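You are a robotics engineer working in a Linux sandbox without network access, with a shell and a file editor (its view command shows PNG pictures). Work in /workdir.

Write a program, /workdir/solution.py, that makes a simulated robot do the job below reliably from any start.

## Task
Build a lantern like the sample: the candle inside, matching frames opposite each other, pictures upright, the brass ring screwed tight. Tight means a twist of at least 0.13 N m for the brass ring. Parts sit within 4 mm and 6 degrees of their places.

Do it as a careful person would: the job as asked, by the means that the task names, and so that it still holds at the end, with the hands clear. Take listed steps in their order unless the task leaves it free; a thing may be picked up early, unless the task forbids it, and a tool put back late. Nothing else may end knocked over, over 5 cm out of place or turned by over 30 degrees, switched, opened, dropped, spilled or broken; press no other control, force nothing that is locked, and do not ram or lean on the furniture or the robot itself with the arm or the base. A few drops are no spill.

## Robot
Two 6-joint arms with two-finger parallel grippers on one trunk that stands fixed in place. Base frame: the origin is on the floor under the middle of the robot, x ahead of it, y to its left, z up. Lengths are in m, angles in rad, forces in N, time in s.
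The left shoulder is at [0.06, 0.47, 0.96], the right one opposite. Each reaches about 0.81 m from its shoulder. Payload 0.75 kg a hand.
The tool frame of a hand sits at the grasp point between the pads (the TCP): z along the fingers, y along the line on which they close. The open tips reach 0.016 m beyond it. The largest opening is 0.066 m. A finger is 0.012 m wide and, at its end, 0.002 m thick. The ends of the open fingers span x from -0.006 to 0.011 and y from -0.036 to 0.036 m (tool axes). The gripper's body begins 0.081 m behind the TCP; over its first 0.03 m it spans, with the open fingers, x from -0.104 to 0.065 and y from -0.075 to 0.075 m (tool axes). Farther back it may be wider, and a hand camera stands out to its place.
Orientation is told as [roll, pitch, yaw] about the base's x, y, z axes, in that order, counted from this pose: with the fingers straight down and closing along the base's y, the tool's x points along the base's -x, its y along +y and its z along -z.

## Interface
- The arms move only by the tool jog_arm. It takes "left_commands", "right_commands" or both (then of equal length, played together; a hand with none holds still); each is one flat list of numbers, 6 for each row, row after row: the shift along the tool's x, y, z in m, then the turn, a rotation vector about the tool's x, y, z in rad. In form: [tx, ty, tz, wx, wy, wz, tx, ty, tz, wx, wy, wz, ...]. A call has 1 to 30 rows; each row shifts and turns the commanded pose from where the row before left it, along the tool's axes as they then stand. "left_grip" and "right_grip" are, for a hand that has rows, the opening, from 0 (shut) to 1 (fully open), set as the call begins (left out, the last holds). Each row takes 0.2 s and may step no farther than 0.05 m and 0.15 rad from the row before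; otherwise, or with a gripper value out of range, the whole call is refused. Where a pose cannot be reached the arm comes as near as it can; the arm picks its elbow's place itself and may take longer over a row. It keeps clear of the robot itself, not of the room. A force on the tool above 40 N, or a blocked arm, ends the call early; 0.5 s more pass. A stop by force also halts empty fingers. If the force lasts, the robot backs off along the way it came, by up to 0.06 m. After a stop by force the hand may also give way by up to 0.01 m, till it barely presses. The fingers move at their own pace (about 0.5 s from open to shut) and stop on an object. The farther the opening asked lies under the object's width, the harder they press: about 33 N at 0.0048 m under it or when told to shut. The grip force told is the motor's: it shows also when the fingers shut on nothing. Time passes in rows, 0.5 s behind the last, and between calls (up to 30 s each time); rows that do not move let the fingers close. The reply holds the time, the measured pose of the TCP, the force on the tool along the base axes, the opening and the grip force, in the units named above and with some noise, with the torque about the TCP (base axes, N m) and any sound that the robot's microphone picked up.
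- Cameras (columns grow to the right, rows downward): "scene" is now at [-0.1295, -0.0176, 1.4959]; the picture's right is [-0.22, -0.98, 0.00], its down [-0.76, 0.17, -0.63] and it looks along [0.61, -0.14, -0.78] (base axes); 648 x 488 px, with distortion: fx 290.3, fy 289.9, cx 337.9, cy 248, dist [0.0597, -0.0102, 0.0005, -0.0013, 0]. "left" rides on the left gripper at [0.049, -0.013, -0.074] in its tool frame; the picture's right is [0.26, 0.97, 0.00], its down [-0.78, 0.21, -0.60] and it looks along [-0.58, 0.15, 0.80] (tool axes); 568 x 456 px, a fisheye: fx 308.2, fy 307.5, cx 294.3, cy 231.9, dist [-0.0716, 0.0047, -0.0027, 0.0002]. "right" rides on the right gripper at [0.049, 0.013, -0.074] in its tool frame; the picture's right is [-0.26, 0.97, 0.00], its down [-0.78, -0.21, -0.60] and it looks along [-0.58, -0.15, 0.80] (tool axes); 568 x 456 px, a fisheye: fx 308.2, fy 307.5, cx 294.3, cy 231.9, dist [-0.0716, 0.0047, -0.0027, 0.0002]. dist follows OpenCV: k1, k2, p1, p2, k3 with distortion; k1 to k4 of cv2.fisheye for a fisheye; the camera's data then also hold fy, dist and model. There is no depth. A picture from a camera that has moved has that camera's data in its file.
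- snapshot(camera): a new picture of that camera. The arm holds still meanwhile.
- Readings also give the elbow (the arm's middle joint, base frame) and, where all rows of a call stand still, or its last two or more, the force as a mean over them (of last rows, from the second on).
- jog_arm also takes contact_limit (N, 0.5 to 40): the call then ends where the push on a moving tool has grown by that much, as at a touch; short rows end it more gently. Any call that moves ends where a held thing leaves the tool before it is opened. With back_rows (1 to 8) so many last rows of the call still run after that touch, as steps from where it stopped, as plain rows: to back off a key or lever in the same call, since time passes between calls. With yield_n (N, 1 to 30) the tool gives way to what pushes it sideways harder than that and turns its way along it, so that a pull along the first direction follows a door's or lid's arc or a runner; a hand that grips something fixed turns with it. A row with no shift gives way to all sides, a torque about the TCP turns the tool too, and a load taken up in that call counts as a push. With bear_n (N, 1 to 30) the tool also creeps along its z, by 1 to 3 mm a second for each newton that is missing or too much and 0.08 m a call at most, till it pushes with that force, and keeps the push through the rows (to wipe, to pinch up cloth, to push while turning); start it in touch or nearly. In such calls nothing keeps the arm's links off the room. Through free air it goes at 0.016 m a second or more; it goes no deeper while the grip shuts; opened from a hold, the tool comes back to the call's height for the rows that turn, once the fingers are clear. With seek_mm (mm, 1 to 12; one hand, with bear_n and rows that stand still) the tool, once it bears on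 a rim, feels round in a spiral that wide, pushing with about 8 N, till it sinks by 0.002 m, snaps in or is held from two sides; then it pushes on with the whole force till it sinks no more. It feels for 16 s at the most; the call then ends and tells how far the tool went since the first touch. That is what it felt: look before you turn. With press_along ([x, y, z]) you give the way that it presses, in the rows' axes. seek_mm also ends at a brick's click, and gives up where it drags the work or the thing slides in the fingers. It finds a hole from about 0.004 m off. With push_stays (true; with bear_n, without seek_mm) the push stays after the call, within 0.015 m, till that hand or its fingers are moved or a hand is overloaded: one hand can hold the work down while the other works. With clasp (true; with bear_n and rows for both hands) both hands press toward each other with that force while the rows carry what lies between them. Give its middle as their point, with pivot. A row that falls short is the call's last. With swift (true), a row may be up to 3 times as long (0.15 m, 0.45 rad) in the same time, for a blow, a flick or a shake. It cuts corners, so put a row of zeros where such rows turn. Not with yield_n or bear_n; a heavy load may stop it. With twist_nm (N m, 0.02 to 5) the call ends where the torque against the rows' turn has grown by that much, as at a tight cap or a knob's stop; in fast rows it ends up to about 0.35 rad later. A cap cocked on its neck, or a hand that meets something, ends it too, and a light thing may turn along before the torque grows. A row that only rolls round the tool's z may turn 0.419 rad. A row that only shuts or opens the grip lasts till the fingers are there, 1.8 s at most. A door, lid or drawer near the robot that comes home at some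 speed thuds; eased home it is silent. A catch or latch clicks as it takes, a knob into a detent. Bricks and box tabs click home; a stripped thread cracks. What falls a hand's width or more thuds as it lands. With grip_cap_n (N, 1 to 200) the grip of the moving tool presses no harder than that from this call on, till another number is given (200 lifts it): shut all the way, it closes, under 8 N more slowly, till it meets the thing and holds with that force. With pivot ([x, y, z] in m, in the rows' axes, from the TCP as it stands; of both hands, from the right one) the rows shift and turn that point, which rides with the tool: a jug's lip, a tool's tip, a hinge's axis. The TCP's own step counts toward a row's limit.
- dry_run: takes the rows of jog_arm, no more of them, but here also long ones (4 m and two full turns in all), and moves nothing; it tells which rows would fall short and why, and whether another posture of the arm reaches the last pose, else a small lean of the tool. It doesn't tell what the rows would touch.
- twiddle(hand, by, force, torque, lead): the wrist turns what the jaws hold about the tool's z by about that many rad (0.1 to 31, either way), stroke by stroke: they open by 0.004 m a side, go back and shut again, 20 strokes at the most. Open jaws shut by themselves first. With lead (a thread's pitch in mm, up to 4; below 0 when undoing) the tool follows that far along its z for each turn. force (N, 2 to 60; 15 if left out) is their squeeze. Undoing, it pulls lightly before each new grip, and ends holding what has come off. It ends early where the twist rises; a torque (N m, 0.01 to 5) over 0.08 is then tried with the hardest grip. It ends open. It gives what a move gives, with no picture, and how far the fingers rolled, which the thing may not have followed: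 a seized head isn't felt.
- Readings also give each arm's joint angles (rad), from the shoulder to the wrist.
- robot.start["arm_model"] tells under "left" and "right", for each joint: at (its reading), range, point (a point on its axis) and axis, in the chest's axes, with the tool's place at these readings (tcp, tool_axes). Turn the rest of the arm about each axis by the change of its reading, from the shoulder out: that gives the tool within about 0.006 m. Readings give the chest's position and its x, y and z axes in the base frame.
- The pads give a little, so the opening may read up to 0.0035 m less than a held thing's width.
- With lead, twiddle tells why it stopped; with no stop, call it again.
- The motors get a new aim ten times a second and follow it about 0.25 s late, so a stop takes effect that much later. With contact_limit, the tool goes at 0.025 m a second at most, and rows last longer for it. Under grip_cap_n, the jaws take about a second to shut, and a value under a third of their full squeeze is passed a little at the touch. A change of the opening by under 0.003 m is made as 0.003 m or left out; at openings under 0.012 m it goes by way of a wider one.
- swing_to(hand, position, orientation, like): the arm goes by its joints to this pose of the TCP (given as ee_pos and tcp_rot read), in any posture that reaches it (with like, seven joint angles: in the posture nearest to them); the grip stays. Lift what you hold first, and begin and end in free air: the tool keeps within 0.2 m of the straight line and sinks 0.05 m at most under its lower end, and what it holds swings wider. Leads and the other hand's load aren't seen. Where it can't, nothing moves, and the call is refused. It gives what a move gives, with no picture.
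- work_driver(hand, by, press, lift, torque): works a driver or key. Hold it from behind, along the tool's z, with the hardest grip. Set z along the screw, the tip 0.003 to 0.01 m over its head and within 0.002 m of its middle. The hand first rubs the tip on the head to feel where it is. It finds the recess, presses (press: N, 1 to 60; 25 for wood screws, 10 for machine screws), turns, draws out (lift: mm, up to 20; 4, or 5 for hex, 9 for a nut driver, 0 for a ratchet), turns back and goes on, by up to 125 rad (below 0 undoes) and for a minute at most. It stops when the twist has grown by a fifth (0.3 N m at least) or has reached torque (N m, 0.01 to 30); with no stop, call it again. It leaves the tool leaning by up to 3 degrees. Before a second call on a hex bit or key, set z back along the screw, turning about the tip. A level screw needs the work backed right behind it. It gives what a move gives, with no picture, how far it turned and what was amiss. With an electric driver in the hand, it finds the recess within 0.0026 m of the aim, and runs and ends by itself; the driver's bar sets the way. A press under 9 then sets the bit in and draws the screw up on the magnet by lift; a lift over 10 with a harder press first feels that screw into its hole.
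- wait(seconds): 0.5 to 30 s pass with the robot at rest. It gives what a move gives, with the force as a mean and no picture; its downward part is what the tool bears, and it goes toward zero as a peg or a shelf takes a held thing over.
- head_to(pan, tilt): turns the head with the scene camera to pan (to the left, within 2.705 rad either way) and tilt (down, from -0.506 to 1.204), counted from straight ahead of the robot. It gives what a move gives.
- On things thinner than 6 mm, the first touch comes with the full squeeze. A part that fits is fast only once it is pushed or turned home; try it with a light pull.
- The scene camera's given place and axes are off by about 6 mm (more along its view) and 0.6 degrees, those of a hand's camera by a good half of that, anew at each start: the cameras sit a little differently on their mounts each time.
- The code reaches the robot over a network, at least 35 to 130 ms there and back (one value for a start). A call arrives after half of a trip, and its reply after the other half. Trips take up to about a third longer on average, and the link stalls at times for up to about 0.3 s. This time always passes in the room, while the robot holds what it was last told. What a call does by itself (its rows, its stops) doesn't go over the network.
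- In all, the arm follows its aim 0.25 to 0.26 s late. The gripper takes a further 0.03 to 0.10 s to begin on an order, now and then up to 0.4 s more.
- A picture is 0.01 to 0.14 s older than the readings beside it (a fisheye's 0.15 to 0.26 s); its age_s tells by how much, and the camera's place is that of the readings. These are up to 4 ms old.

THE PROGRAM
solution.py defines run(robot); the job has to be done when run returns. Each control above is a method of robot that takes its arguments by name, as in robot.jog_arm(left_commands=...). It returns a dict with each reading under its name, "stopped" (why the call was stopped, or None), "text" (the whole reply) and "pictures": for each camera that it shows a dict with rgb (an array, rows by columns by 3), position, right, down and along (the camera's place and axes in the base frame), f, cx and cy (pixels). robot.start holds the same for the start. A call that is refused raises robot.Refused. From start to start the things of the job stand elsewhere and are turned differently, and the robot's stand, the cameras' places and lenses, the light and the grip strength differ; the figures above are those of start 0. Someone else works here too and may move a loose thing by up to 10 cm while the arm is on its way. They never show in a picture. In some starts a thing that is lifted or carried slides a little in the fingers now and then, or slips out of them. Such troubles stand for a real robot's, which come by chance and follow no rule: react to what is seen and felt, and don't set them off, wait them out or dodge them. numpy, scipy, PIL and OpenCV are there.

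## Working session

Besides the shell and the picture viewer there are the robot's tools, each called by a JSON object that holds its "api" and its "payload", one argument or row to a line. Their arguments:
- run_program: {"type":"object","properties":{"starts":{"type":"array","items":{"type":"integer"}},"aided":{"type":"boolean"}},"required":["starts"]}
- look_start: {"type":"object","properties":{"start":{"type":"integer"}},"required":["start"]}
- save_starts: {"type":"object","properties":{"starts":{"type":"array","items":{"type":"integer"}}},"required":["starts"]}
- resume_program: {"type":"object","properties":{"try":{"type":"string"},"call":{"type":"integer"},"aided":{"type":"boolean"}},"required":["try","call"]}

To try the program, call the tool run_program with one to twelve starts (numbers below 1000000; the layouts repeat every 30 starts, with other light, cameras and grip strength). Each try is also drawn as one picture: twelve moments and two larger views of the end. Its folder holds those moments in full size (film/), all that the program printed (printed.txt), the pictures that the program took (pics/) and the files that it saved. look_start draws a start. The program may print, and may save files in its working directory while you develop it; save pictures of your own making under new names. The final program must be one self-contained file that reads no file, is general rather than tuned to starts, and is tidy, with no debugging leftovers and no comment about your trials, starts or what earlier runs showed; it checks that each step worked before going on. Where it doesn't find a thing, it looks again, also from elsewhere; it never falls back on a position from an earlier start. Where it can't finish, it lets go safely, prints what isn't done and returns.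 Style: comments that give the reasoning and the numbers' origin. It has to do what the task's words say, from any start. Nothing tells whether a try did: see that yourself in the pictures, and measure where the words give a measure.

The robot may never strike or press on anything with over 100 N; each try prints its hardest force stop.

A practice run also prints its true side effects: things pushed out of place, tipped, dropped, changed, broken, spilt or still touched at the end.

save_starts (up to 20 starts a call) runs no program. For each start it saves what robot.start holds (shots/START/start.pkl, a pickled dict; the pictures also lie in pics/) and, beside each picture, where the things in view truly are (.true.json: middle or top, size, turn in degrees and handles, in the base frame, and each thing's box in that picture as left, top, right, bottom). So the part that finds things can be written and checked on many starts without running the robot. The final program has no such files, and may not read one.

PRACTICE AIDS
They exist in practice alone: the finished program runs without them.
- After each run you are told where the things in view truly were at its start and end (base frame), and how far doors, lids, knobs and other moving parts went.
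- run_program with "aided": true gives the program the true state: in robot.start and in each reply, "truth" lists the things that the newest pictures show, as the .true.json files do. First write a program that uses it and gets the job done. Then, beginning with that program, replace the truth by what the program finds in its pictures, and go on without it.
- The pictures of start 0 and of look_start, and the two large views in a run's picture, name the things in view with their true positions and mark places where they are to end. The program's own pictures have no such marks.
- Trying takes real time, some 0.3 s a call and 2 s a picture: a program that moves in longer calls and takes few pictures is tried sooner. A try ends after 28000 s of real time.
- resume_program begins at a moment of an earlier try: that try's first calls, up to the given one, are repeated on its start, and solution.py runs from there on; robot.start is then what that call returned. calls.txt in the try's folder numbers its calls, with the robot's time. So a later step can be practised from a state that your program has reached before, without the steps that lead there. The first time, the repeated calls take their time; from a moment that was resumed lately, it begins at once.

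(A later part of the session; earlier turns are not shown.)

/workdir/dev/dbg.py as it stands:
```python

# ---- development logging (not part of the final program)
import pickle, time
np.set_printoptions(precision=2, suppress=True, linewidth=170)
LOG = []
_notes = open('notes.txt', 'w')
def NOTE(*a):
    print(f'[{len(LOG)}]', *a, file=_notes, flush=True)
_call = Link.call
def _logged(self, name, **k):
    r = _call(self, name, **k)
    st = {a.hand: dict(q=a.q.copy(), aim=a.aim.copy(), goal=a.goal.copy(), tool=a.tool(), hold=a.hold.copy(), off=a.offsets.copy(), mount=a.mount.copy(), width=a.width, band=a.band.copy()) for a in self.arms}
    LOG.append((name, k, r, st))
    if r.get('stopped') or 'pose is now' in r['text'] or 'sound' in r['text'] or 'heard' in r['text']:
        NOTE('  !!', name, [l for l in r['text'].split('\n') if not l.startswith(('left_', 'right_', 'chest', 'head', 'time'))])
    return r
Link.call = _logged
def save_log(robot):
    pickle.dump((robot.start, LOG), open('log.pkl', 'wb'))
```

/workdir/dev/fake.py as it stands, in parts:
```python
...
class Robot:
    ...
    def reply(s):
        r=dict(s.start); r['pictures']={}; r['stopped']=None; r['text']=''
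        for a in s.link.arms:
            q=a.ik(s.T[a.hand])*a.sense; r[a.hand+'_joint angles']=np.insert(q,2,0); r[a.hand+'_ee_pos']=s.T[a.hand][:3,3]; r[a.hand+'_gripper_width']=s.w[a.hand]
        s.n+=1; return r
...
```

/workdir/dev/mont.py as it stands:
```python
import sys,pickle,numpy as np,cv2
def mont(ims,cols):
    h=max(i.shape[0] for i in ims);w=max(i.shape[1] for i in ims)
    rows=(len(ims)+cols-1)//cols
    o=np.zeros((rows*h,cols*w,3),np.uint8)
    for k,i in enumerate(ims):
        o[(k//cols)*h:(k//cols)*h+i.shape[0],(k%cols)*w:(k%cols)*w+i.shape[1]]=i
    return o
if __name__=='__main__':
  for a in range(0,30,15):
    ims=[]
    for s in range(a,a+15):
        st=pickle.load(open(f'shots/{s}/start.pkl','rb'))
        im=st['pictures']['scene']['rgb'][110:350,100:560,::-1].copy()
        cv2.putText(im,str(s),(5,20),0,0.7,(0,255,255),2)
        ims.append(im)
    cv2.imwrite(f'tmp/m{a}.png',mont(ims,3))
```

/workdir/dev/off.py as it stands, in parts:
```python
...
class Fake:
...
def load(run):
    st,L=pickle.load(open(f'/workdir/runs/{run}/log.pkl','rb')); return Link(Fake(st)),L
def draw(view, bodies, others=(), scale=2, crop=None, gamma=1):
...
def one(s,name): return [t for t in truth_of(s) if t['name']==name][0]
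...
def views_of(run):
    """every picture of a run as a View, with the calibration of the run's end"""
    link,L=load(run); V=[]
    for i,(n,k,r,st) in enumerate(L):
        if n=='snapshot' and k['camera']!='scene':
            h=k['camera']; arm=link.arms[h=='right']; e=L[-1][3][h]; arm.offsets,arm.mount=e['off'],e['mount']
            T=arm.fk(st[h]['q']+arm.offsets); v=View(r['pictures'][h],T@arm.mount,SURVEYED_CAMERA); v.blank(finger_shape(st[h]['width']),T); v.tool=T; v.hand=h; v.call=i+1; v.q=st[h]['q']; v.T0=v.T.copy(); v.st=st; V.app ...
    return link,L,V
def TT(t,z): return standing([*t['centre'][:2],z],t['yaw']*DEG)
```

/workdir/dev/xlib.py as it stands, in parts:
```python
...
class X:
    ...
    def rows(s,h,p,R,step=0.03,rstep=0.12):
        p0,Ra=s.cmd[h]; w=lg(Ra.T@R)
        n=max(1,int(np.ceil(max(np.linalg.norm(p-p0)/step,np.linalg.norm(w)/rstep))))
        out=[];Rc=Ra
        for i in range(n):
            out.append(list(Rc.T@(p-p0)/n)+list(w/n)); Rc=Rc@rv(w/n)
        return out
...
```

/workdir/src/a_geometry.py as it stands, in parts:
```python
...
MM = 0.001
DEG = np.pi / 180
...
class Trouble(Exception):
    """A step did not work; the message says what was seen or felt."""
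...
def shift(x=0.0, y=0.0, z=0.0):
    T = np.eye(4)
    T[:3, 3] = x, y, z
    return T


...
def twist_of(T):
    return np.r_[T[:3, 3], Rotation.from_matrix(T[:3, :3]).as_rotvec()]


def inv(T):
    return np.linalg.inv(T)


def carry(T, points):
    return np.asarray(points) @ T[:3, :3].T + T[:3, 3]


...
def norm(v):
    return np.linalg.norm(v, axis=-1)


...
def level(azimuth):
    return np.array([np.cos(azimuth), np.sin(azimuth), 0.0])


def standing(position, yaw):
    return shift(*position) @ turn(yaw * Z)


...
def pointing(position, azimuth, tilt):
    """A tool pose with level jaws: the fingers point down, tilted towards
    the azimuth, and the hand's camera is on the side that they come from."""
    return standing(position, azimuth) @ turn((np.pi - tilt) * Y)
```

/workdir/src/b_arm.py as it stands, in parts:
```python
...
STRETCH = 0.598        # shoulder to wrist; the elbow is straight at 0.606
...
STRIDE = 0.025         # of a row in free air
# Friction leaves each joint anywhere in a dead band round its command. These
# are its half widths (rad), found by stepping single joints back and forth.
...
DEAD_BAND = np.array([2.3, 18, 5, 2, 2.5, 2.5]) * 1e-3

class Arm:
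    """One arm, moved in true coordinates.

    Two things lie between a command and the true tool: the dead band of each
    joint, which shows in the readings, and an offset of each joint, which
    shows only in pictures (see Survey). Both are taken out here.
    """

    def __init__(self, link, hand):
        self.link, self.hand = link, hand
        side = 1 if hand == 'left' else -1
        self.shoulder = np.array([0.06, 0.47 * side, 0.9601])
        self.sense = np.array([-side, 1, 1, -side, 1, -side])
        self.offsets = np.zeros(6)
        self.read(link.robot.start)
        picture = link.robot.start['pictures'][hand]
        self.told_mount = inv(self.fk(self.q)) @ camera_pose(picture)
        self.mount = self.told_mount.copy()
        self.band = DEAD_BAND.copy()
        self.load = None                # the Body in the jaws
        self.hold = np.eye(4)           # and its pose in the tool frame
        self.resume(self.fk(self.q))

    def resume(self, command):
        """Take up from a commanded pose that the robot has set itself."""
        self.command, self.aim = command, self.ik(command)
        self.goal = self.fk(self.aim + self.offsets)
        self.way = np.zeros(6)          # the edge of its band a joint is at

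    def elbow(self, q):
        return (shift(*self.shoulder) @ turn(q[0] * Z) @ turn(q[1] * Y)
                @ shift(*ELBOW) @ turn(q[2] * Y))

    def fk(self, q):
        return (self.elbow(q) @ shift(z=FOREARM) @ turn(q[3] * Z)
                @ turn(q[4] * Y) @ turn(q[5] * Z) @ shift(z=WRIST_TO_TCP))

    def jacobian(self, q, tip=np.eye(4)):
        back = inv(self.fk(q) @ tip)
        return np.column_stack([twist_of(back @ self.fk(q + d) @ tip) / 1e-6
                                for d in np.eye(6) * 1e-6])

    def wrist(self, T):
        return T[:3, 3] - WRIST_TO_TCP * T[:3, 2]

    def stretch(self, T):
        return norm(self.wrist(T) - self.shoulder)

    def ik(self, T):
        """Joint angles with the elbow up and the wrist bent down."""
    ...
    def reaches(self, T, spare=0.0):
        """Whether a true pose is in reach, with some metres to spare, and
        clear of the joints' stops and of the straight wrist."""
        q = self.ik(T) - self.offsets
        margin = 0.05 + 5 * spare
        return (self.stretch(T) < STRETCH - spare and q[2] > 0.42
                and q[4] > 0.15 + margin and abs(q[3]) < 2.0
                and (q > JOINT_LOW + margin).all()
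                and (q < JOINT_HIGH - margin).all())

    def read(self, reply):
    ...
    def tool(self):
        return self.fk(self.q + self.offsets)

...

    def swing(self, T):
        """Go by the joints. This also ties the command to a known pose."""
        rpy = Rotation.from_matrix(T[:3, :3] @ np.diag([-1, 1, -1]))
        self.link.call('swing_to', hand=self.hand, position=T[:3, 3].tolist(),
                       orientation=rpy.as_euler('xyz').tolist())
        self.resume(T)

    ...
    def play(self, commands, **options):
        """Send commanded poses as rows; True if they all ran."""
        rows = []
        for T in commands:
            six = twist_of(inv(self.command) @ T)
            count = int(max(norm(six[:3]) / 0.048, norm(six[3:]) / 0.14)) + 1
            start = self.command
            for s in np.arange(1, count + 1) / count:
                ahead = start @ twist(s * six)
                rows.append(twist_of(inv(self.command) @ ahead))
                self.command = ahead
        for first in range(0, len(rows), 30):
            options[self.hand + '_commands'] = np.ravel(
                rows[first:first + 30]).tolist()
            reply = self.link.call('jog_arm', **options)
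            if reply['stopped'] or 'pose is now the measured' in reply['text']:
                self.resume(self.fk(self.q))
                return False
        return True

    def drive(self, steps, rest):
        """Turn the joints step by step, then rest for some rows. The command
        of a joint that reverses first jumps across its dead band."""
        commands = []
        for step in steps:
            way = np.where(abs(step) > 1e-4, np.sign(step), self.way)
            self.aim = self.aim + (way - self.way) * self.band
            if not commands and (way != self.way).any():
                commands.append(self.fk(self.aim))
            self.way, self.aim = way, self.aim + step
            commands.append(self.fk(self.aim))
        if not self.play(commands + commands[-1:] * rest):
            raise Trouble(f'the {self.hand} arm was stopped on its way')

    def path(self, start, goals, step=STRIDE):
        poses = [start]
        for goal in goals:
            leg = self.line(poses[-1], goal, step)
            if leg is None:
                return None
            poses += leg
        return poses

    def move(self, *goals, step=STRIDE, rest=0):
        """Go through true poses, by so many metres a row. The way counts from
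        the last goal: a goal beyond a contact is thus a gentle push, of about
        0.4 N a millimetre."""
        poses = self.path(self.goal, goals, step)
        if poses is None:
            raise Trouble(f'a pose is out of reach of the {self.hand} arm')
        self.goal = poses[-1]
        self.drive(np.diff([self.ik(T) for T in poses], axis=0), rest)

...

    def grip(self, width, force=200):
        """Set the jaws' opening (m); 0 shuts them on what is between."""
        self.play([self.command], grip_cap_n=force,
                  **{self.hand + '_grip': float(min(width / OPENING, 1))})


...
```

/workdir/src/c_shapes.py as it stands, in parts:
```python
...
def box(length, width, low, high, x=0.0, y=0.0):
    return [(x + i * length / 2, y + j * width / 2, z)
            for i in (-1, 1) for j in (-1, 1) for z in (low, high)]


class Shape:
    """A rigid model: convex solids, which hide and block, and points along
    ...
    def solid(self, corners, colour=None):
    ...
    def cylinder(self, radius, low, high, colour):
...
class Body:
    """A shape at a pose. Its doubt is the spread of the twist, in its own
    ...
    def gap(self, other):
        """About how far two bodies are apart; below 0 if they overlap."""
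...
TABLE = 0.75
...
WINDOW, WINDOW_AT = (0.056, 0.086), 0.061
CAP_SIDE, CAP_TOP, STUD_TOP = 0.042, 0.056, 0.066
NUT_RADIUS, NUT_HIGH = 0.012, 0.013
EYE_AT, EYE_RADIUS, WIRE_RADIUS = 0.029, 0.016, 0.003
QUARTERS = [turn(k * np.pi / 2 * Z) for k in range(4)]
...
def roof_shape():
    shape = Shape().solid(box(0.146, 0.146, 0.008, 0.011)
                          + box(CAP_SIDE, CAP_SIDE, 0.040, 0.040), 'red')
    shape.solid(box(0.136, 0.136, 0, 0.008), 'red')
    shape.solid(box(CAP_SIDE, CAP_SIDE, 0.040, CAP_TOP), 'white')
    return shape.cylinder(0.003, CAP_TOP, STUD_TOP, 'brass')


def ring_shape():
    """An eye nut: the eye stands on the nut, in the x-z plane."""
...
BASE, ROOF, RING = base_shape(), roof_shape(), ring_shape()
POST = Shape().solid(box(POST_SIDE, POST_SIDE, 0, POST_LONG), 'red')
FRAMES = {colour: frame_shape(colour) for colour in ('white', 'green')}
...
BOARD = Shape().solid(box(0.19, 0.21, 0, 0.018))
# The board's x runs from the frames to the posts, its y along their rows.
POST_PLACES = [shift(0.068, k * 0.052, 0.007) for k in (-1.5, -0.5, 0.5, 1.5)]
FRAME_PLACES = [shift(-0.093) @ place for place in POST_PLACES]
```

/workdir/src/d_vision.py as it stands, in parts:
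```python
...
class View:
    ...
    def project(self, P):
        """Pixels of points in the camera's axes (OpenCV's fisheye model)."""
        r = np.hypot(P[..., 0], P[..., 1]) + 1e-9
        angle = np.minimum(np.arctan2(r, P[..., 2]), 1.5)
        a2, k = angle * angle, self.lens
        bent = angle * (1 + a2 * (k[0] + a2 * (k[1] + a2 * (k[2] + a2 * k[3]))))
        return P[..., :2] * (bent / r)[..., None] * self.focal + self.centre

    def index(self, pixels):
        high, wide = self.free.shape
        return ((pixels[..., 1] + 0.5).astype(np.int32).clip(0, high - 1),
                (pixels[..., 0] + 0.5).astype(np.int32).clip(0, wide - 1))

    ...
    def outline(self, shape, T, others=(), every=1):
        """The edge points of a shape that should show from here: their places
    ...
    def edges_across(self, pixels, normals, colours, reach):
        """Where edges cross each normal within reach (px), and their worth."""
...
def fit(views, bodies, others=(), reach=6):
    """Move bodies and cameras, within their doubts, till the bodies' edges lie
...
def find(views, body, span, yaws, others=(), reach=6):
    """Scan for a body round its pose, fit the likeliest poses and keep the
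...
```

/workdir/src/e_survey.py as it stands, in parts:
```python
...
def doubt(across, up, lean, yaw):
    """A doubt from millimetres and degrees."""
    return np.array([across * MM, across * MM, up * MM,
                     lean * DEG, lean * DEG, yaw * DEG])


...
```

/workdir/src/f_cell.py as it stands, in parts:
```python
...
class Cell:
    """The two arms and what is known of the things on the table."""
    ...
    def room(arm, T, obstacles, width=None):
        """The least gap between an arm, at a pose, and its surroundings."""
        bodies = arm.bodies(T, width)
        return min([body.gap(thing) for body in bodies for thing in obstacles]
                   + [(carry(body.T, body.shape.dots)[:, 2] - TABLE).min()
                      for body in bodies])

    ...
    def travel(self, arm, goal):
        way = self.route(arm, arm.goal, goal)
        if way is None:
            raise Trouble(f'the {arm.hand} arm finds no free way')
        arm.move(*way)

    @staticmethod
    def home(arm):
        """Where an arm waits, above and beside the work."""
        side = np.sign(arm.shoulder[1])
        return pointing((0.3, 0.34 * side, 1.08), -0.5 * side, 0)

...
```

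View /workdir/tmp/a.png

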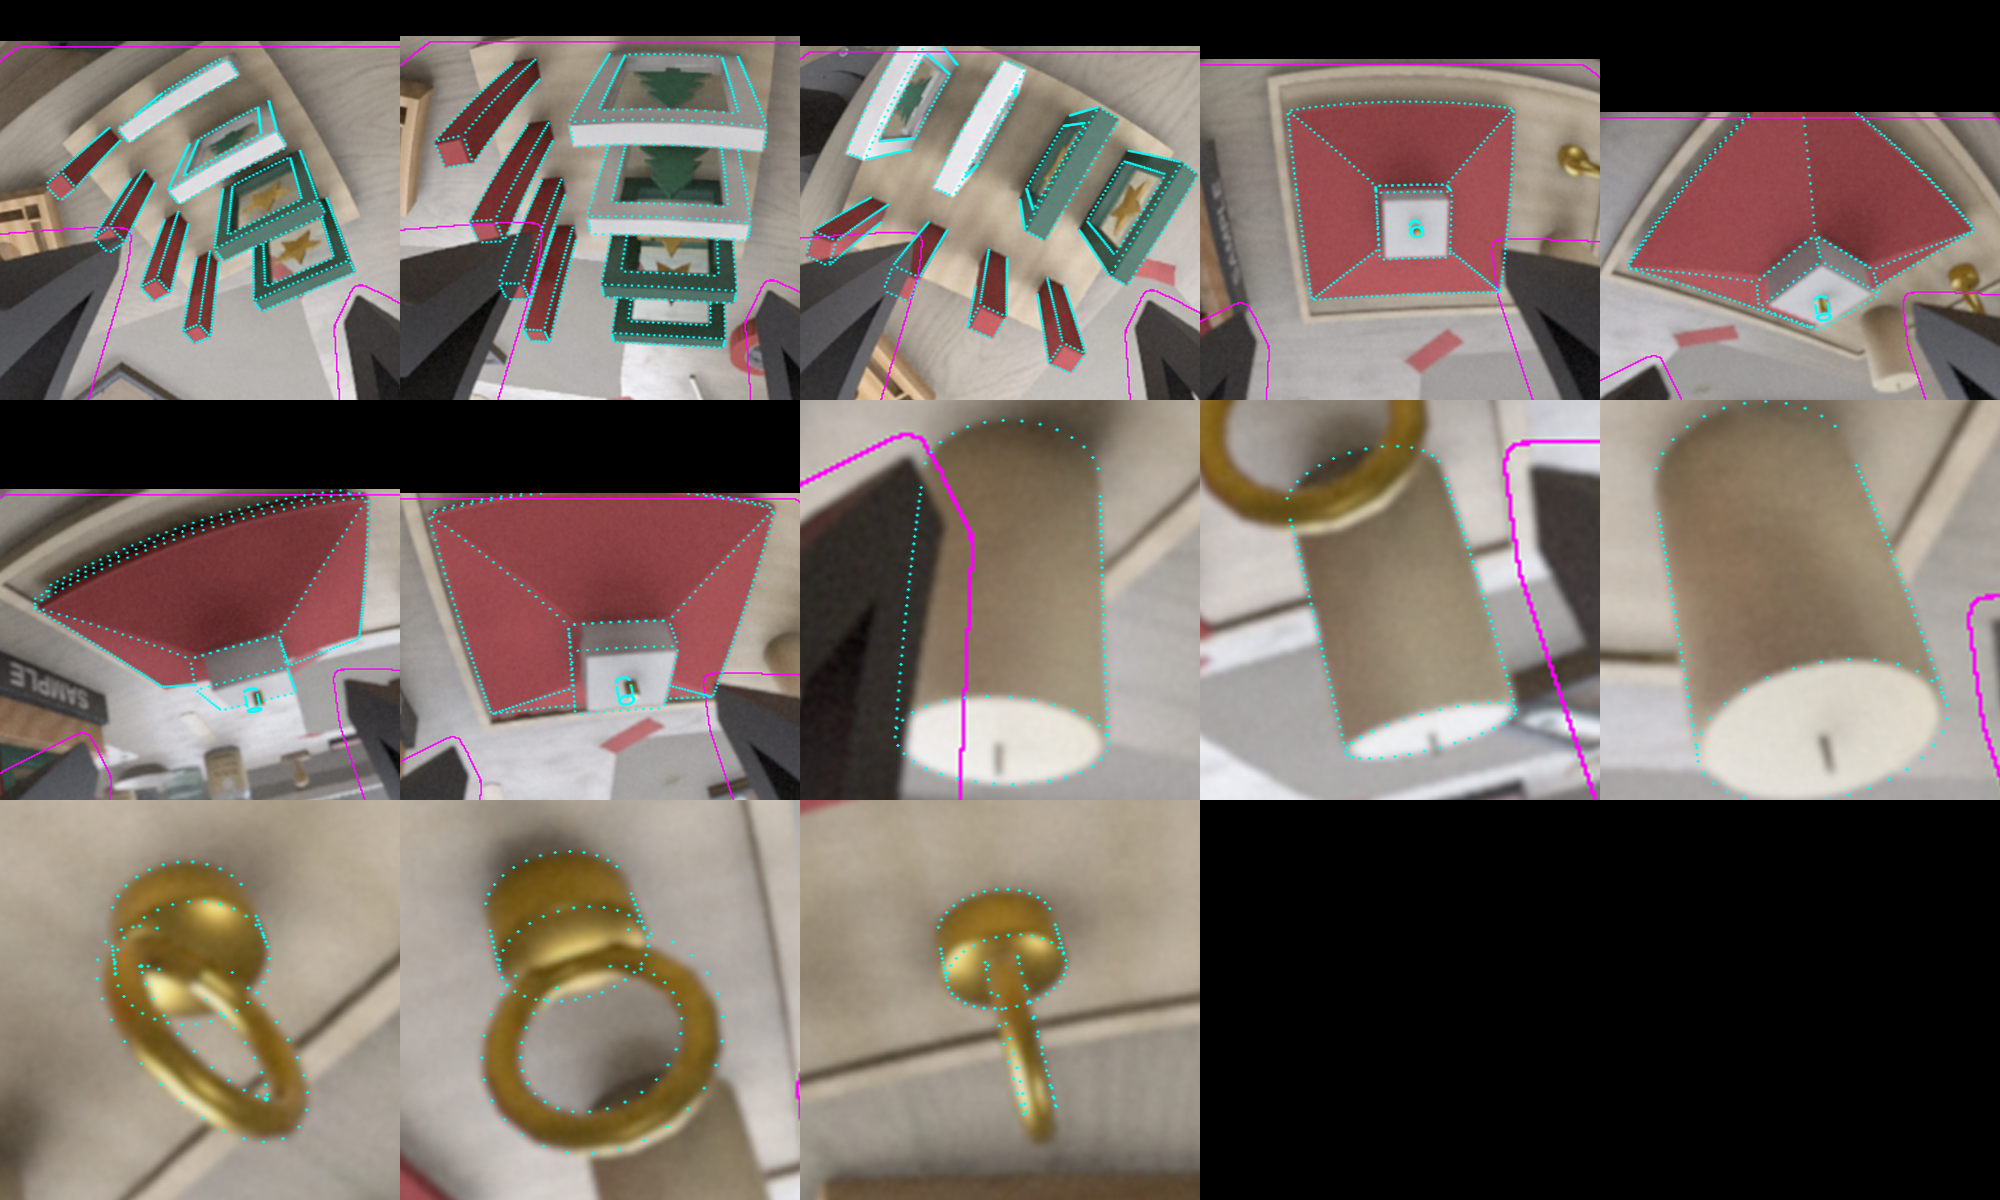

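```bash
cd /workdir; sed -i 's/shift(0.068, k \* 0.052, 0.007)/shift(0.058, k * 0.052, 0.007)/' src/c_shapes.py; cat > dev/tune.py <<'E'
def tune(name,make,x,lo,hi,groups,dbt,steps=(2,1,.5,.25),**k):
    """groups: list of (T, views)"""
    x=np.array(x,float); bs=[]; ims=[]
    for T,views in groups:
        b=Body(name,make(*x*MM),T,dbt); find(views,b,.012,np.array([-4,0,4])*DEG,reach=8); bs.append(b)
    def score(x,keep=False):
        sh=make(*x*MM); s=0; n_=0
        for (T,views),b in zip(groups,bs):
            T0=b.T; b.shape=sh
            for v in views: v.T=v.T0.copy()
            b.T=standing([*b.T[:2,3],T[2,3]],0)@np.block([[b.T[:3,:3],np.zeros((3,1))],[np.zeros((1,3)),1]])
            fit(views,[b],reach=6)
            for v in views:
                Pp,u,n,c=v.outline(sh,b.T); f=v.free[v.index(u)]>0; at,w=v.edges_across(u[f],n[f],c[f],5)
                e=((w/.2).clip(0,1)/(1+(at/1.0)**2)).max(1); s+=np.mean([e[c[f]==cc].mean() for cc in set(c[f])]); n_+=1
            if not keep: b.T=T0
        return s/n_
    best=score(x,True)
    for st in steps:
        for rep in range(2):
            for i in range(len(x)):
                for d in (st,-st):
                    y=x.copy(); y[i]+=d
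                    if not lo[i]<=y[i]<=hi[i]: continue
                    s=score(y)
                    if s>best+1e-4: x=y; best=score(x,True); break
    print(name,x,score(x,True))
    for (T,views),b in zip(groups,bs):
        print('   ',(b.T[:3,3]-T[:3,3])*1e3,round(b.support,2),[(twist_of(inv(v.T0)@v.T)*1e3).round(1).tolist() for v in views[:2]]); ims+=[draw(v,[b],gamma=.7,**k) for v in views]
    return ims
E
cat > tmp/t.py <<'E'
exec(open('/workdir/dev/off.py').read()); exec(open('/workdir/dev/tune.py').read())
V0=views_of('009_start0')[2][14:]; V1=views_of('009_start1')[2][14:]
def roof(cap,top,c0,c1,st,sr,e0,e1):
    s=Shape().solid(box(.146,.146,e0,e1)+box(top,top,c0,c0),'red'); s.solid(box(.136,.136,0,e0)); s.solid(box(cap,cap,c0,c1),'white'); return s.cylinder(sr,c1,st,'brass')
ims=tune('roof',roof,[38,40,40,54,66,3,8,11],[30,30,30,45,60,2,4,9],[44,50,48,60,70,5,8.5,16],[(shift(.006,.005)@TT(one(0,'lantern roof'),.756),[V0[i] for i in (3,4,5,6,7,11)]),(shift(.007,.003)@TT(one(1,'lantern roof'),.756),[V1[i] for i in (3,4,5,6)])],doubt(10,2,.3,8),scale=2,crop=500)[:4]
def ring(nh,ea,er,wr):
    global NUT_RADIUS,NUT_HIGH,EYE_AT,EYE_RADIUS,WIRE_RADIUS
    NUT_HIGH,EYE_AT,EYE_RADIUS,WIRE_RADIUS=nh,ea,er,wr; return ring_shape()
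ims+=tune('ring',ring,[12,30,16,2.5],[6,24,13,1.5],[18,36,19,4],[(shift(.006,.005)@TT(one(0,'brass ring'),.756),[V0[i] for i in (8,9,10,6,5)])],doubt(10,2,.3,8),scale=5,crop=500)[:4]
cv2.imwrite('tmp/a.png',mont(ims,4))
E
time python3 tmp/t.py
```

```text
roof [36.   34.75 36.25 55.75 60.    2.    7.5  10.  ] 0.7303416638022913
    [0.29 0.63 3.24] 0.82 [[-0.0, -0.4, -0.0, -0.3, 1.1, -0.5], [0.1, -0.3, -0.4, 0.6, 1.2, -0.3]]
    [0.14 0.28 2.75] 0.87 [[-0.2, 0.1, -0.1, -0.1, 0.4, 0.5], [-0.1, -0.3, 0.1, 0.5, 0.3, -0.5]]
ring [10.25 29.25 15.    2.75] 0.665140229556643
    [ 0.58  0.45 -0.11] 0.68 [[-0.2, 0.5, 0.3, -2.4, 0.3, -0.1], [0.8, 0.2, -0.9, 0.7, 1.8, -0.4]]
real	0m41.937s
user	1m15.968s
sys	0m1.289s
```

View /workdir/tmp/a.png

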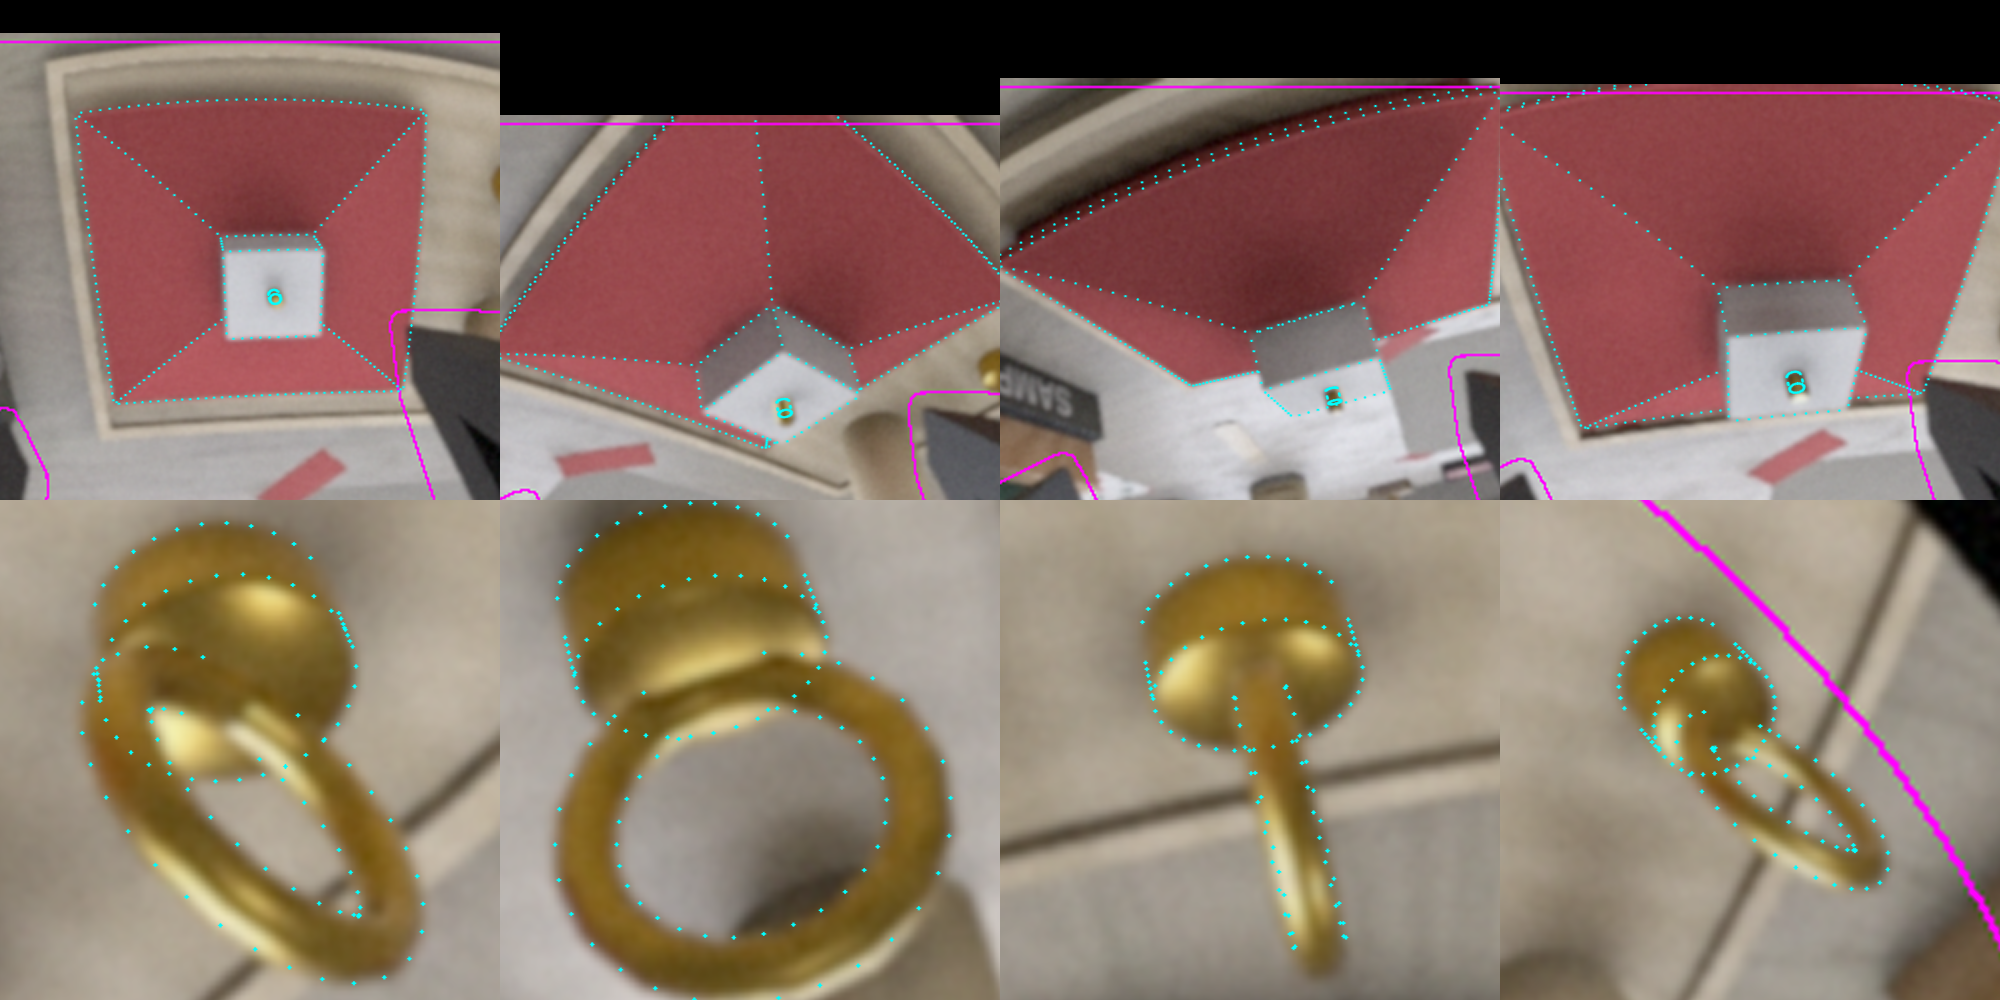

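```bash
cd /workdir; cat > tmp/t.py <<'E'
exec(open('/workdir/dev/off.py').read()); exec(open('/workdir/dev/tune.py').read())
V0=views_of('009_start0')[2][14:]; V1=views_of('009_start1')[2][14:]
def roof(side,cap,c0,c1,sr,e0,e1):
    s=Shape().solid(box(side,side,e0,e1)+box(cap,cap,c0,c0),'red'); s.solid(box(.136,.136,0,e0)); s.solid(box(cap,cap,c0,c1),'white'); return s.cylinder(sr,c1,.066,'brass')
ims=tune('roof',roof,[146,36,39,58,2.5,10,13],[140,30,30,45,2,4,9],[150,44,48,62,5,12,16],[(shift(.0063,.0056)@TT(one(0,'lantern roof'),.756),[V0[i] for i in (3,4,5,6,7,11)]),(shift(.007,.003)@TT(one(1,'lantern roof'),.756),[V1[i] for i in (3,4,5,6)])],doubt(10,.2,.3,8),steps=(1,.5,.25),scale=2,crop=500)[:4]
b=Body('r',ROOF,shift(.0063,.0056)@TT(one(0,'lantern roof'),.756))
o=[]
for i in (5,6,11):
    v=V0[i]; u=v.project(carry(inv(v.T)@b.T,[0,0,.058])).astype(int); im=(v.rgb-6).clip(0,255).astype(np.uint8)[...,::-1]; im=cv2.copyMakeBorder(im,50,50,50,50,0)
    o.append(cv2.resize(im[u[1]+25:u[1]+75,u[0]+25:u[0]+75],None,fx=10,fy=10,interpolation=cv2.INTER_CUBIC))
cv2.imwrite('tmp/a.png',mont(o+[ims[2]],4))
E
time python3 tmp/t.py
```

```text
roof [146.    36.    39.75  59.25   2.25  12.    13.75] 0.7232974515764846
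    [ 0.15  0.21 -0.07] 0.81 [[-0.1, -0.3, -0.2, -1.1, 2.0, -0.7], [0.1, 0.2, -0.9, 0.0, -0.4, 0.4]]
    [ 0.55  0.73 -0.12] 0.86 [[-0.1, 0.5, -0.4, -1.8, 1.6, 0.5], [-0.1, 0.6, -0.5, -0.7, -0.9, -0.3]]
real	0m22.307s
user	0m40.011s
sys	0m1.121s
```

View /workdir/tmp/a.png

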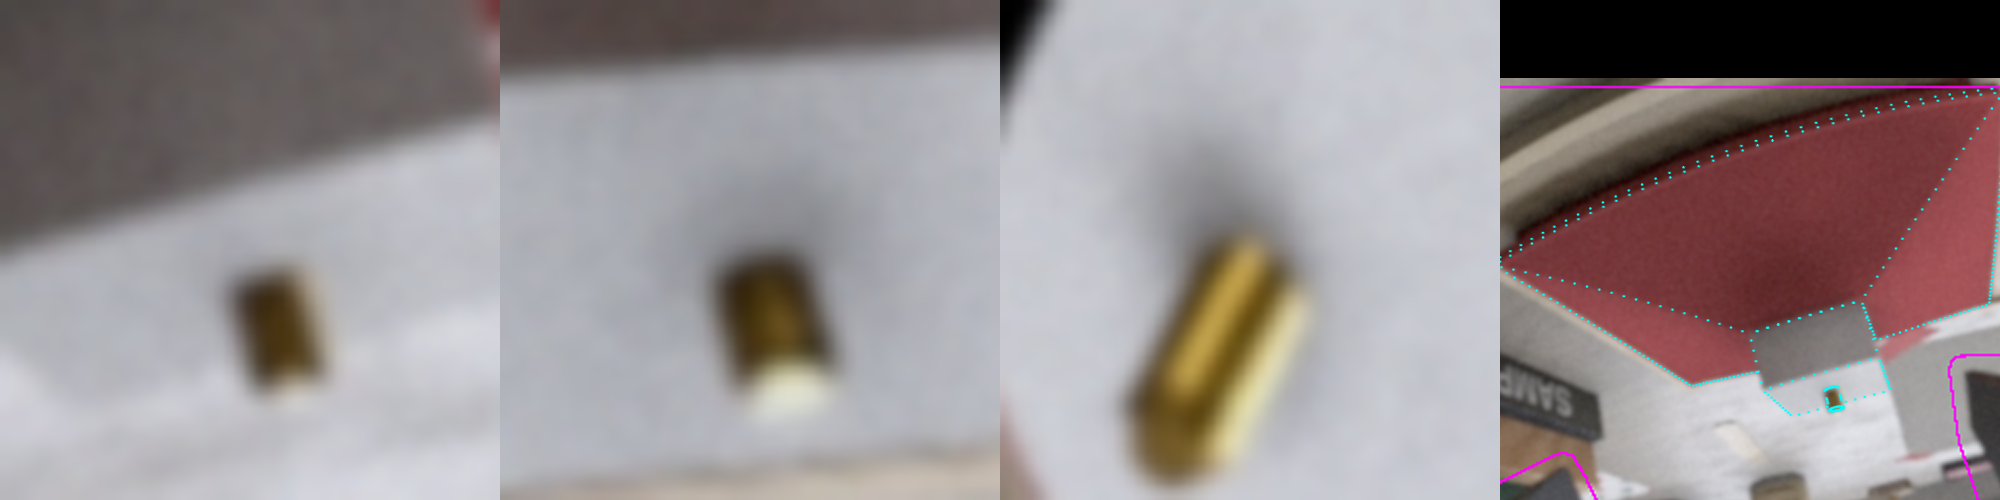

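```bash
cd /workdir; python3 - <<'E'
p='src/c_shapes.py'; s=open(p).read()
s=s.replace("CAP_SIDE, CAP_TOP, STUD_TOP = 0.042, 0.056, 0.066","CAP_SIDE, CAP_TOP, STUD_TOP = 0.036, 0.059, 0.066\nSKIRT_DEEP = 0.011")
s=s.replace("NUT_RADIUS, NUT_HIGH = 0.012, 0.013","NUT_RADIUS, NUT_HIGH = 0.012, 0.011").replace("0.029, 0.016, 0.003","0.0295, 0.015, 0.0028")
s=s.replace("box(0.146, 0.146, 0.008, 0.011)","box(0.146, 0.146, SKIRT_DEEP, 0.014)").replace("box(0.136, 0.136, 0, 0.008), 'red')","box(0.136, 0.136, 0, SKIRT_DEEP))")
s=s.replace("    return shape.cylinder(0.003, CAP_TOP, STUD_TOP, 'brass')","    return shape.solid(box(0.004, 0.004, CAP_TOP, STUD_TOP))")
open(p,'w').write(s)
p='src/b_arm.py'; s=open(p).read()
a=s.index("# Friction leaves each joint"); b=s.index("class Arm:")
s=s[:a]+"\n\n"+s[b:]
s=s.replace("        self.band = DEAD_BAND.copy()\n","")
a=s.index("    def resume("); b=s.index("    def elbow(")
s=s[:a]+'''    def resume(self, command):
        """Take up from a commanded pose that the robot has set itself."""
        self.command, self.goal = command, self.tool()
        self.aim = self.q.copy()        # the joint readings that are meant
        self.trim = np.zeros(6)         # what feedback has added to them
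        self.way = np.zeros(6)          # the edge of its band a joint is at

'''+s[b:]
s=s.replace("""        return (self.stretch(T) < STRETCH - spare and q[2] > 0.42
                and q[4] > 0.15 + margin and abs(q[3]) < 2.0
""","""        return (self.stretch(T) < STRETCH - spare
                and norm(T[:2, 3] - self.shoulder[:2]) > 0.2
                and 0.42 < q[2] < 2.65 - margin
                and q[4] > 0.15 + margin and abs(q[3]) < 2.0
""")
s=s.replace("clear of the joints' stops and of the straight wrist.","clear of the arm's own foot, its stops and the straight wrist.")
s=s.replace("""            if reply['stopped'] or 'pose is now the measured' in reply['text']:
                self.resume(self.fk(self.q))
                return False
""","""            if reply['stopped'] or 'out of reach' in reply['text']:
                self.resume(self.fk(self.q))
                return False
""")
a=s.index("    def drive("); b=s.index("    def path(")
s=s[:a]+'''    def band(self, q):
        """Friction leaves each joint anywhere in a band beside its command.
        These are the bands' middles and half widths (rad), fitted to logged
        moves. The shoulder's grows with the lever of the arm's weight."""
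        T = self.fk(q)
        middle = (0.35 * self.elbow(q)[:3, 3] + 0.4 * self.wrist(T)
                  + 0.25 * T[:3, 3])
        lever = (middle - self.shoulder) @ level(q[0])
        return (np.array([0.8, 4 + 50 * lever, 6.5, 0, 0.5, 0]) * 1e-3,
                np.array([2.3, 6 + 35 * lever, 7, 2.5, 2.5, 2.5]) * 1e-3)

    def drive(self, aims, rest, **options):
        """Take the joints through a list of readings, then rest for some
        rows. The command of a joint that reverses jumps across its band."""
        commands = []
        for aim in aims:
            moving = abs(aim - self.aim) > 4e-4
            way = np.where(moving, np.sign(aim - self.aim), self.way)
            middle, half = self.band(aim)
            if not commands and (way != self.way).any():
                commands.append(self.fk(self.aim - middle + way * half))
            self.way, self.aim = way, np.where(moving, aim, self.aim)
            commands.append(self.fk(self.aim - middle + way * half))
        if not self.play(commands + commands[-1:] * rest, **options):
            raise Trouble(f'the {self.hand} arm was stopped on its way')

'''+s[b:]
a=s.index("    def move("); b=s.index("    def grip(")
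s=s[:a]+'''    def move(self, *goals, step=STRIDE, rest=0, **options):
        """Go through true poses, by so many metres a row. A goal beyond a
        contact is a gentle push, of about 0.4 N a millimetre."""
        poses = self.path(self.goal, goals, step)
        if poses is None:
            raise Trouble(f'a pose is out of reach of the {self.hand} arm')
        self.goal = poses[-1]
        self.drive([self.ik(T) - self.offsets + self.trim for T in poses[1:]],
                   rest, **options)

    def miss(self, tip=np.eye(4)):
        """The twist from a point that rides with the tool to its goal."""
        return twist_of(inv(self.tool() @ tip) @ self.goal @ tip)

    def learn(self, gain, tip=np.eye(4)):
        """Trim the next moves by a share of what the last one has missed.
        Errors that hardly move the point are scatter, and are left."""
        weight = np.array([1, 1, 1, 0.1, 0.1, 0.1])
        J = weight[:, None] * self.jacobian(self.q, tip)
        self.trim += gain * np.linalg.solve(
            J.T @ J + 6e-4 * np.eye(6), J.T @ (weight * self.miss(tip)))

    def glide(self, goal, tip=np.eye(4), steps=3):
        """Come down to a goal in steps, through free air. The joints then
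        keep their ways, so that their misses stay alike and can be trimmed
        away, down to the 0.5 mm by which each row scatters."""
        high = self.goal[2, 3] - goal[2, 3]
        for k in range(steps):
            share = ((steps - 1 - k) / steps) ** 1.5
            self.move(shift(z=high * share) @ goal, step=0.008, rest=1)
            self.learn(1 / (1 + 0.7 * k), tip)

'''+s[b:]
open(p,'w').write(s)
p='src/f_cell.py'; s=open(p).read()
s=s.replace("        arm.move(*way)\n","        arm.trim[:] = 0\n        arm.move(*way)\n")
s+='''
    def grasp_for(self, arm, thing, grips, turns, target, lift, width):
        """The first of the grips (tool poses in the thing's axes) that can
        both take a thing and set it down, each with a straight lift. It may
        be taken and set down in any of the turns that leave it the same.
        Returns the grip, the thing's pose and the target, so turned."""
        obstacles = self.obstacles(arm, thing)[:-1]

        def easiest(pose, grip):
            for T in sorted((pose @ turned @ grip for turned in turns),
                            key=lambda T: norm(arm.ik(T)[[3, 5]])):
                if (arm.reaches(T, 8 * MM)
                        and arm.reaches(shift(z=lift) @ T, 2 * MM)
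                        and self.room(arm, T, obstacles, width) > 4 * MM):
                    return T @ inv(grip)
            return None

        for grip in grips:
            start = easiest(thing.T, grip)
            end = None if start is None else easiest(target, grip)
            if end is not None:
                return grip, start, end
        raise Trouble(f'the {arm.hand} hand cannot reach the {thing.name}')
'''
open(p,'w').write(s)
p='dev/dbg.py'; s=open(p).read()
s=s.replace(", band=a.band.copy()",", trim=a.trim.copy(), way=a.way.copy()").replace("'pose is now' in","'out of reach' in")
open(p,'w').write(s)
E
cat > tmp/t.py <<'E'
exec(open('/workdir/dev/off.py').read())
def tilts(point,az=(0,)): return [pointing(point,a,t*DEG) for t in (0,10,15,20,25,30,35,40,45,50,-10,-20,-30,-40) for a in az]
def tl(g): return round(np.arctan2(g[0,2]*np.sign(-g[0,0]),-g[2,2])/DEG)
for s in range(30):
    c=Cell(Fake(pickle.load(open(f'shots/{s}/start.pkl','rb')))); l,r=c.left,c.right
    for a in (l,r): a.goal=c.home(a)
    try: B=TT(one(s,'slotted board'),TABLE); roof=Body('roof',ROOF,TT(one(s,'lantern roof'),.756))
    except IndexError: continue
    base=Body('base',BASE,TT(one(s,'lantern base'),TABLE)); board=Body('board',BOARD,B)
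    posts=[Body('post',POST,B@p) for p in POST_PLACES]; frames=[Body('frame',FRAMES['white'],B@p) for p in FRAME_PLACES]
    c.things=[base,roof,board]+posts+frames
    front=carry(B,BOARD.dots)[:,0].min(); D=B@shift(.175); D=D@shift(0,(front+.045-D[0,3])/D[0,1])
    out=[]
    def plan(*a):
        try: g,st,en=c.grasp_for(*a); out.append(f'{tl(g):3d}'); return en
        except Trouble: out.append('  X'); return a[4]
    base.T=plan(r,base,tilts((0,.031,.034),(0,np.pi)),QUARTERS,D,.04,.032); base.T=D; out.append(' |')
    for p,q in zip(posts,(0,3,1,2)): p.T=plan(l,p,tilts((0,0,.104)),QUARTERS,D@QUARTERS[q]@shift(.05,.05,.008),.12,.04)
    out.append(' |')
    for p,q in zip(frames,(0,2,3,1)): p.T=plan(l,p,tilts((0,0,.102)),QUARTERS[::2],D@QUARTERS[q]@shift(0,.05,.008),.125,.034)
    out.append(' |')
    plan(r,roof,tilts((0,0,.056)),QUARTERS,D@shift(z=.113),.04,.056)
    print(f'{s:2d}',D[:2,3],f'{norm(D[:2,3]-base.T[:2,3]):.2f}',*out)
E
time python3 tmp/t.py
```

```text
 0 [ 0.37 -0.03] 0.00   0  |  35  20  10  20  |  20  10   X   0  |   0
 1 [ 0.27 -0.  ] 0.00   0  |  10   0   0   0  |   0   0  10   0  |   0
 2 [ 0.3  -0.04] 0.00   0  |  25  15   0   0  |  15   0 -40   0  |   0
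 3 [ 0.28 -0.12] 0.00   0  |  45  30  20  15  |  30  20   X  20  |   0
 4 [ 0.38 -0.06] 0.00   0  |   X  30  25  30  |  40  15   X  20  |   0
 5 [0.28 0.07] 0.00   0  |   0   0   0   0  |   0   0   0   0  |  10
 6 [0.45 0.07] 0.00  20  |  30  10  10  20  |  20   0  25  10  |  40
 7 [ 0.37 -0.04] 0.00   0  |  35  25  10  20  |  25  10   X   0  |   0
 8 [0.43 0.1 ] 0.00  30  |  15   0   0  10  |  10   0  10   0  |  40
 9 [0.27 0.01] 0.00   0  |  10   0   0   0  |   0   0   0   0  |   0
10 [0.37 0.02] 0.00  10  |  20  10   0  10  |  10   0  35   0  |  10
11 [ 0.32 -0.01] 0.00   0  |  20  10   0   0  |  10   0  35   0  |   0
12 [ 0.4  -0.03] 0.00   0  |  45  25  15  25  |  30  10   X  10  |   0
13 [ 0.28 -0.01] 0.00   0  |  15  10   0   0  |   0   0  15   0  |   0
14 [0.39 0.08] 0.00  20  |  15   0   0   0  |   0   0  10   0  |  30
15 [0.27 0.05] 0.00   0  |   0   0   0   0  |   0   0   0   0  |  10
16 [ 0.29 -0.02] 0.00   0  |  20  10   0   0  |  10   0  20   0  |   0
17 [ 0.27 -0.03] 0.00   0  |  20  10   0   0  |  10   0   X   0  |   0
18 [0.29 0.1 ] 0.00   0  |   0   0   0   0  |   0   0   0   0  |  20
19 [0.3  0.12] 0.00  15  |   0   0   0   0  |   0   0   0   0  |  25
20 [ 0.42 -0.02] 0.00   0  |  45  25  20  25  |  30  10   X  15  |  10
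21 [ 0.27 -0.06] 0.00   0  |  25  15   0   0  |  10  10   X   0  |   0
22 [0.43 0.03] 0.00  10  |  35  15  10  20  |  25   0  35  10  |  25
23 [0.27 0.14] 0.00  15  |   0   0   0   0  |   0   0   0   0  |  25
24 [0.34 0.07] 0.00   0  |  10   0   0   0  |   0   0   0   0  |  15
25 [0.29 0.06] 0.00   0  |   0   0   0   0  |   0   0   0   0  |  10
26 [0.28 0.06] 0.00   0  |   0   0   0   0  |   0   0   0   0  |  10
28 [0.27 0.08] 0.00   0  |   0   0   0   0  |   0   0   0   0  |  10
29 [0.27 0.11] 0.00   0  |   0   0   0   0  |   0   0   0   0  |  20
real	0m2.025s
user	0m2.076s
sys	0m0.109s
```

```bash
cd /workdir; python3 - <<'E'
p='src/b_arm.py'; s=open(p).read()
s=s.replace("    def swing(self, T):",'''    def above(self, T, lift):
        """The pose so much higher, or None. Where the reach ends it may lie
        up to 24 mm aside along the jaws' line, where the parts leave room."""
        aside = T[:3, 1] * np.sign(T[:3, 1] @ (self.shoulder - T[:3, 3]))
        for share in np.linspace(0, 0.2, 5):
            high = shift(*lift * (Z + share * aside)) @ T
            if self.reaches(high, 4 * MM):
                return high
        return None

    def swing(self, T):''')
open(p,'w').write(s)
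p='src/f_cell.py'; s=open(p).read()
s=s.replace("and arm.reaches(shift(z=lift) @ T, 2 * MM)","and arm.above(T, lift) is not None")
open(p,'w').write(s)
E
cat > tmp/t.py <<'E'
exec(open('/workdir/dev/off.py').read())
def tilts(point,az=(0,)): return [pointing(point,a,t*DEG) for t in (0,10,15,20,25,30,35,40,45,50,-10,-20,-30,-40) for a in az]
def tl(g): return round(np.arctan2(g[0,2]*np.sign(-g[0,0]),-g[2,2])/DEG)
for s in (0,2,3,4,6,7,10,11,12,17,20,21,22):
  line=f'{s:2d}'
  for yaw in (0,-10,-20,-30):
    c=Cell(Fake(pickle.load(open(f'shots/{s}/start.pkl','rb')))); l,r=c.left,c.right
    for a in (l,r): a.goal=c.home(a)
    B=TT(one(s,'slotted board'),TABLE); roof=Body('roof',ROOF,TT(one(s,'lantern roof'),.756))
    base=Body('base',BASE,TT(one(s,'lantern base'),TABLE)); board=Body('board',BOARD,B)
    posts=[Body('post',POST,B@p) for p in POST_PLACES]; frames=[Body('frame',FRAMES['white'],B@p) for p in FRAME_PLACES]
    c.things=[base,roof,board]+posts+frames
    front=carry(B,BOARD.dots)[:,0].min(); base.T=standing((front+.04,B[1,3]-.25,TABLE),(yaw-90)*DEG)
    while base.gap(board)>.01: base.T=shift(0,.002)@base.T
    out=[]; D=base.T
    def plan(*a):
        try: g,st,en=c.grasp_for(*a); out.append(tl(g)); return en
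        except Trouble: out.append(99); return a[4]
    for p,q in zip(posts,(0,3,1,2)): p.T=plan(l,p,tilts((0,0,.104)),QUARTERS,D@QUARTERS[q]@shift(.05,.05,.008),.04,.04)
    for p,q in zip(frames,(0,2,3,1)): p.T=plan(l,p,tilts((0,0,.102)),QUARTERS[::2],D@QUARTERS[q]@shift(0,.05,.008),.125,.034)
    line+=f' | {D[1,3]:5.2f} {max(out[:4]):3d} {out[4]:3d} {out[6]:3d}'
  print(line)
E
time python3 tmp/t.py
```

```text
 0 | -0.03  30  20  35 | -0.03  35  25  30 | -0.04  35  35  25 | -0.05  35  99  25
 2 | -0.04  15  10  25 | -0.04  20  10  20 | -0.05  30  20  20 | -0.06  30  25  20
 3 | -0.12  35  25  99 | -0.12  45  30  99 | -0.13  99  40  99 | -0.14  99  99  99
 4 | -0.06  45  30  99 | -0.06  50  35  99 | -0.07  99  99 -40 | -0.08  50  99  35
 6 |  0.07  20  10  10 |  0.06  20  15  10 |  0.05  20  25  10 |  0.04  20  99  10
 7 | -0.04  30  20 -40 | -0.04  40  25  30 | -0.05  40  35  25 | -0.05  35  99  25
10 |  0.02  15  10  10 |  0.02  15  10  10 |  0.02  15  10  10 |  0.01  15  20  10
11 | -0.00  10  10  10 | -0.01  15  10  10 | -0.01  15  10  10 | -0.02  20  15  10
12 | -0.03  35  25 -40 | -0.04  45  30  35 | -0.05  45  45  30 | -0.05  40  99  30
17 | -0.03  10  10  15 | -0.04  15  10  15 | -0.04  20  10  10 | -0.05  20  15  10
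20 | -0.02  40  25 -40 | -0.02  45  35  35 | -0.03  40  99  30 | -0.04  40  99  30
21 | -0.06  20  10  35 | -0.06  20  15  25 | -0.07  30  20  25 | -0.08  35  30  25
22 |  0.03  25  15  20 |  0.02  30  25  20 |  0.01  30  35  20 |  0.01  25  99  20
real	0m2.909s
user	0m2.981s
sys	0m0.104s
```

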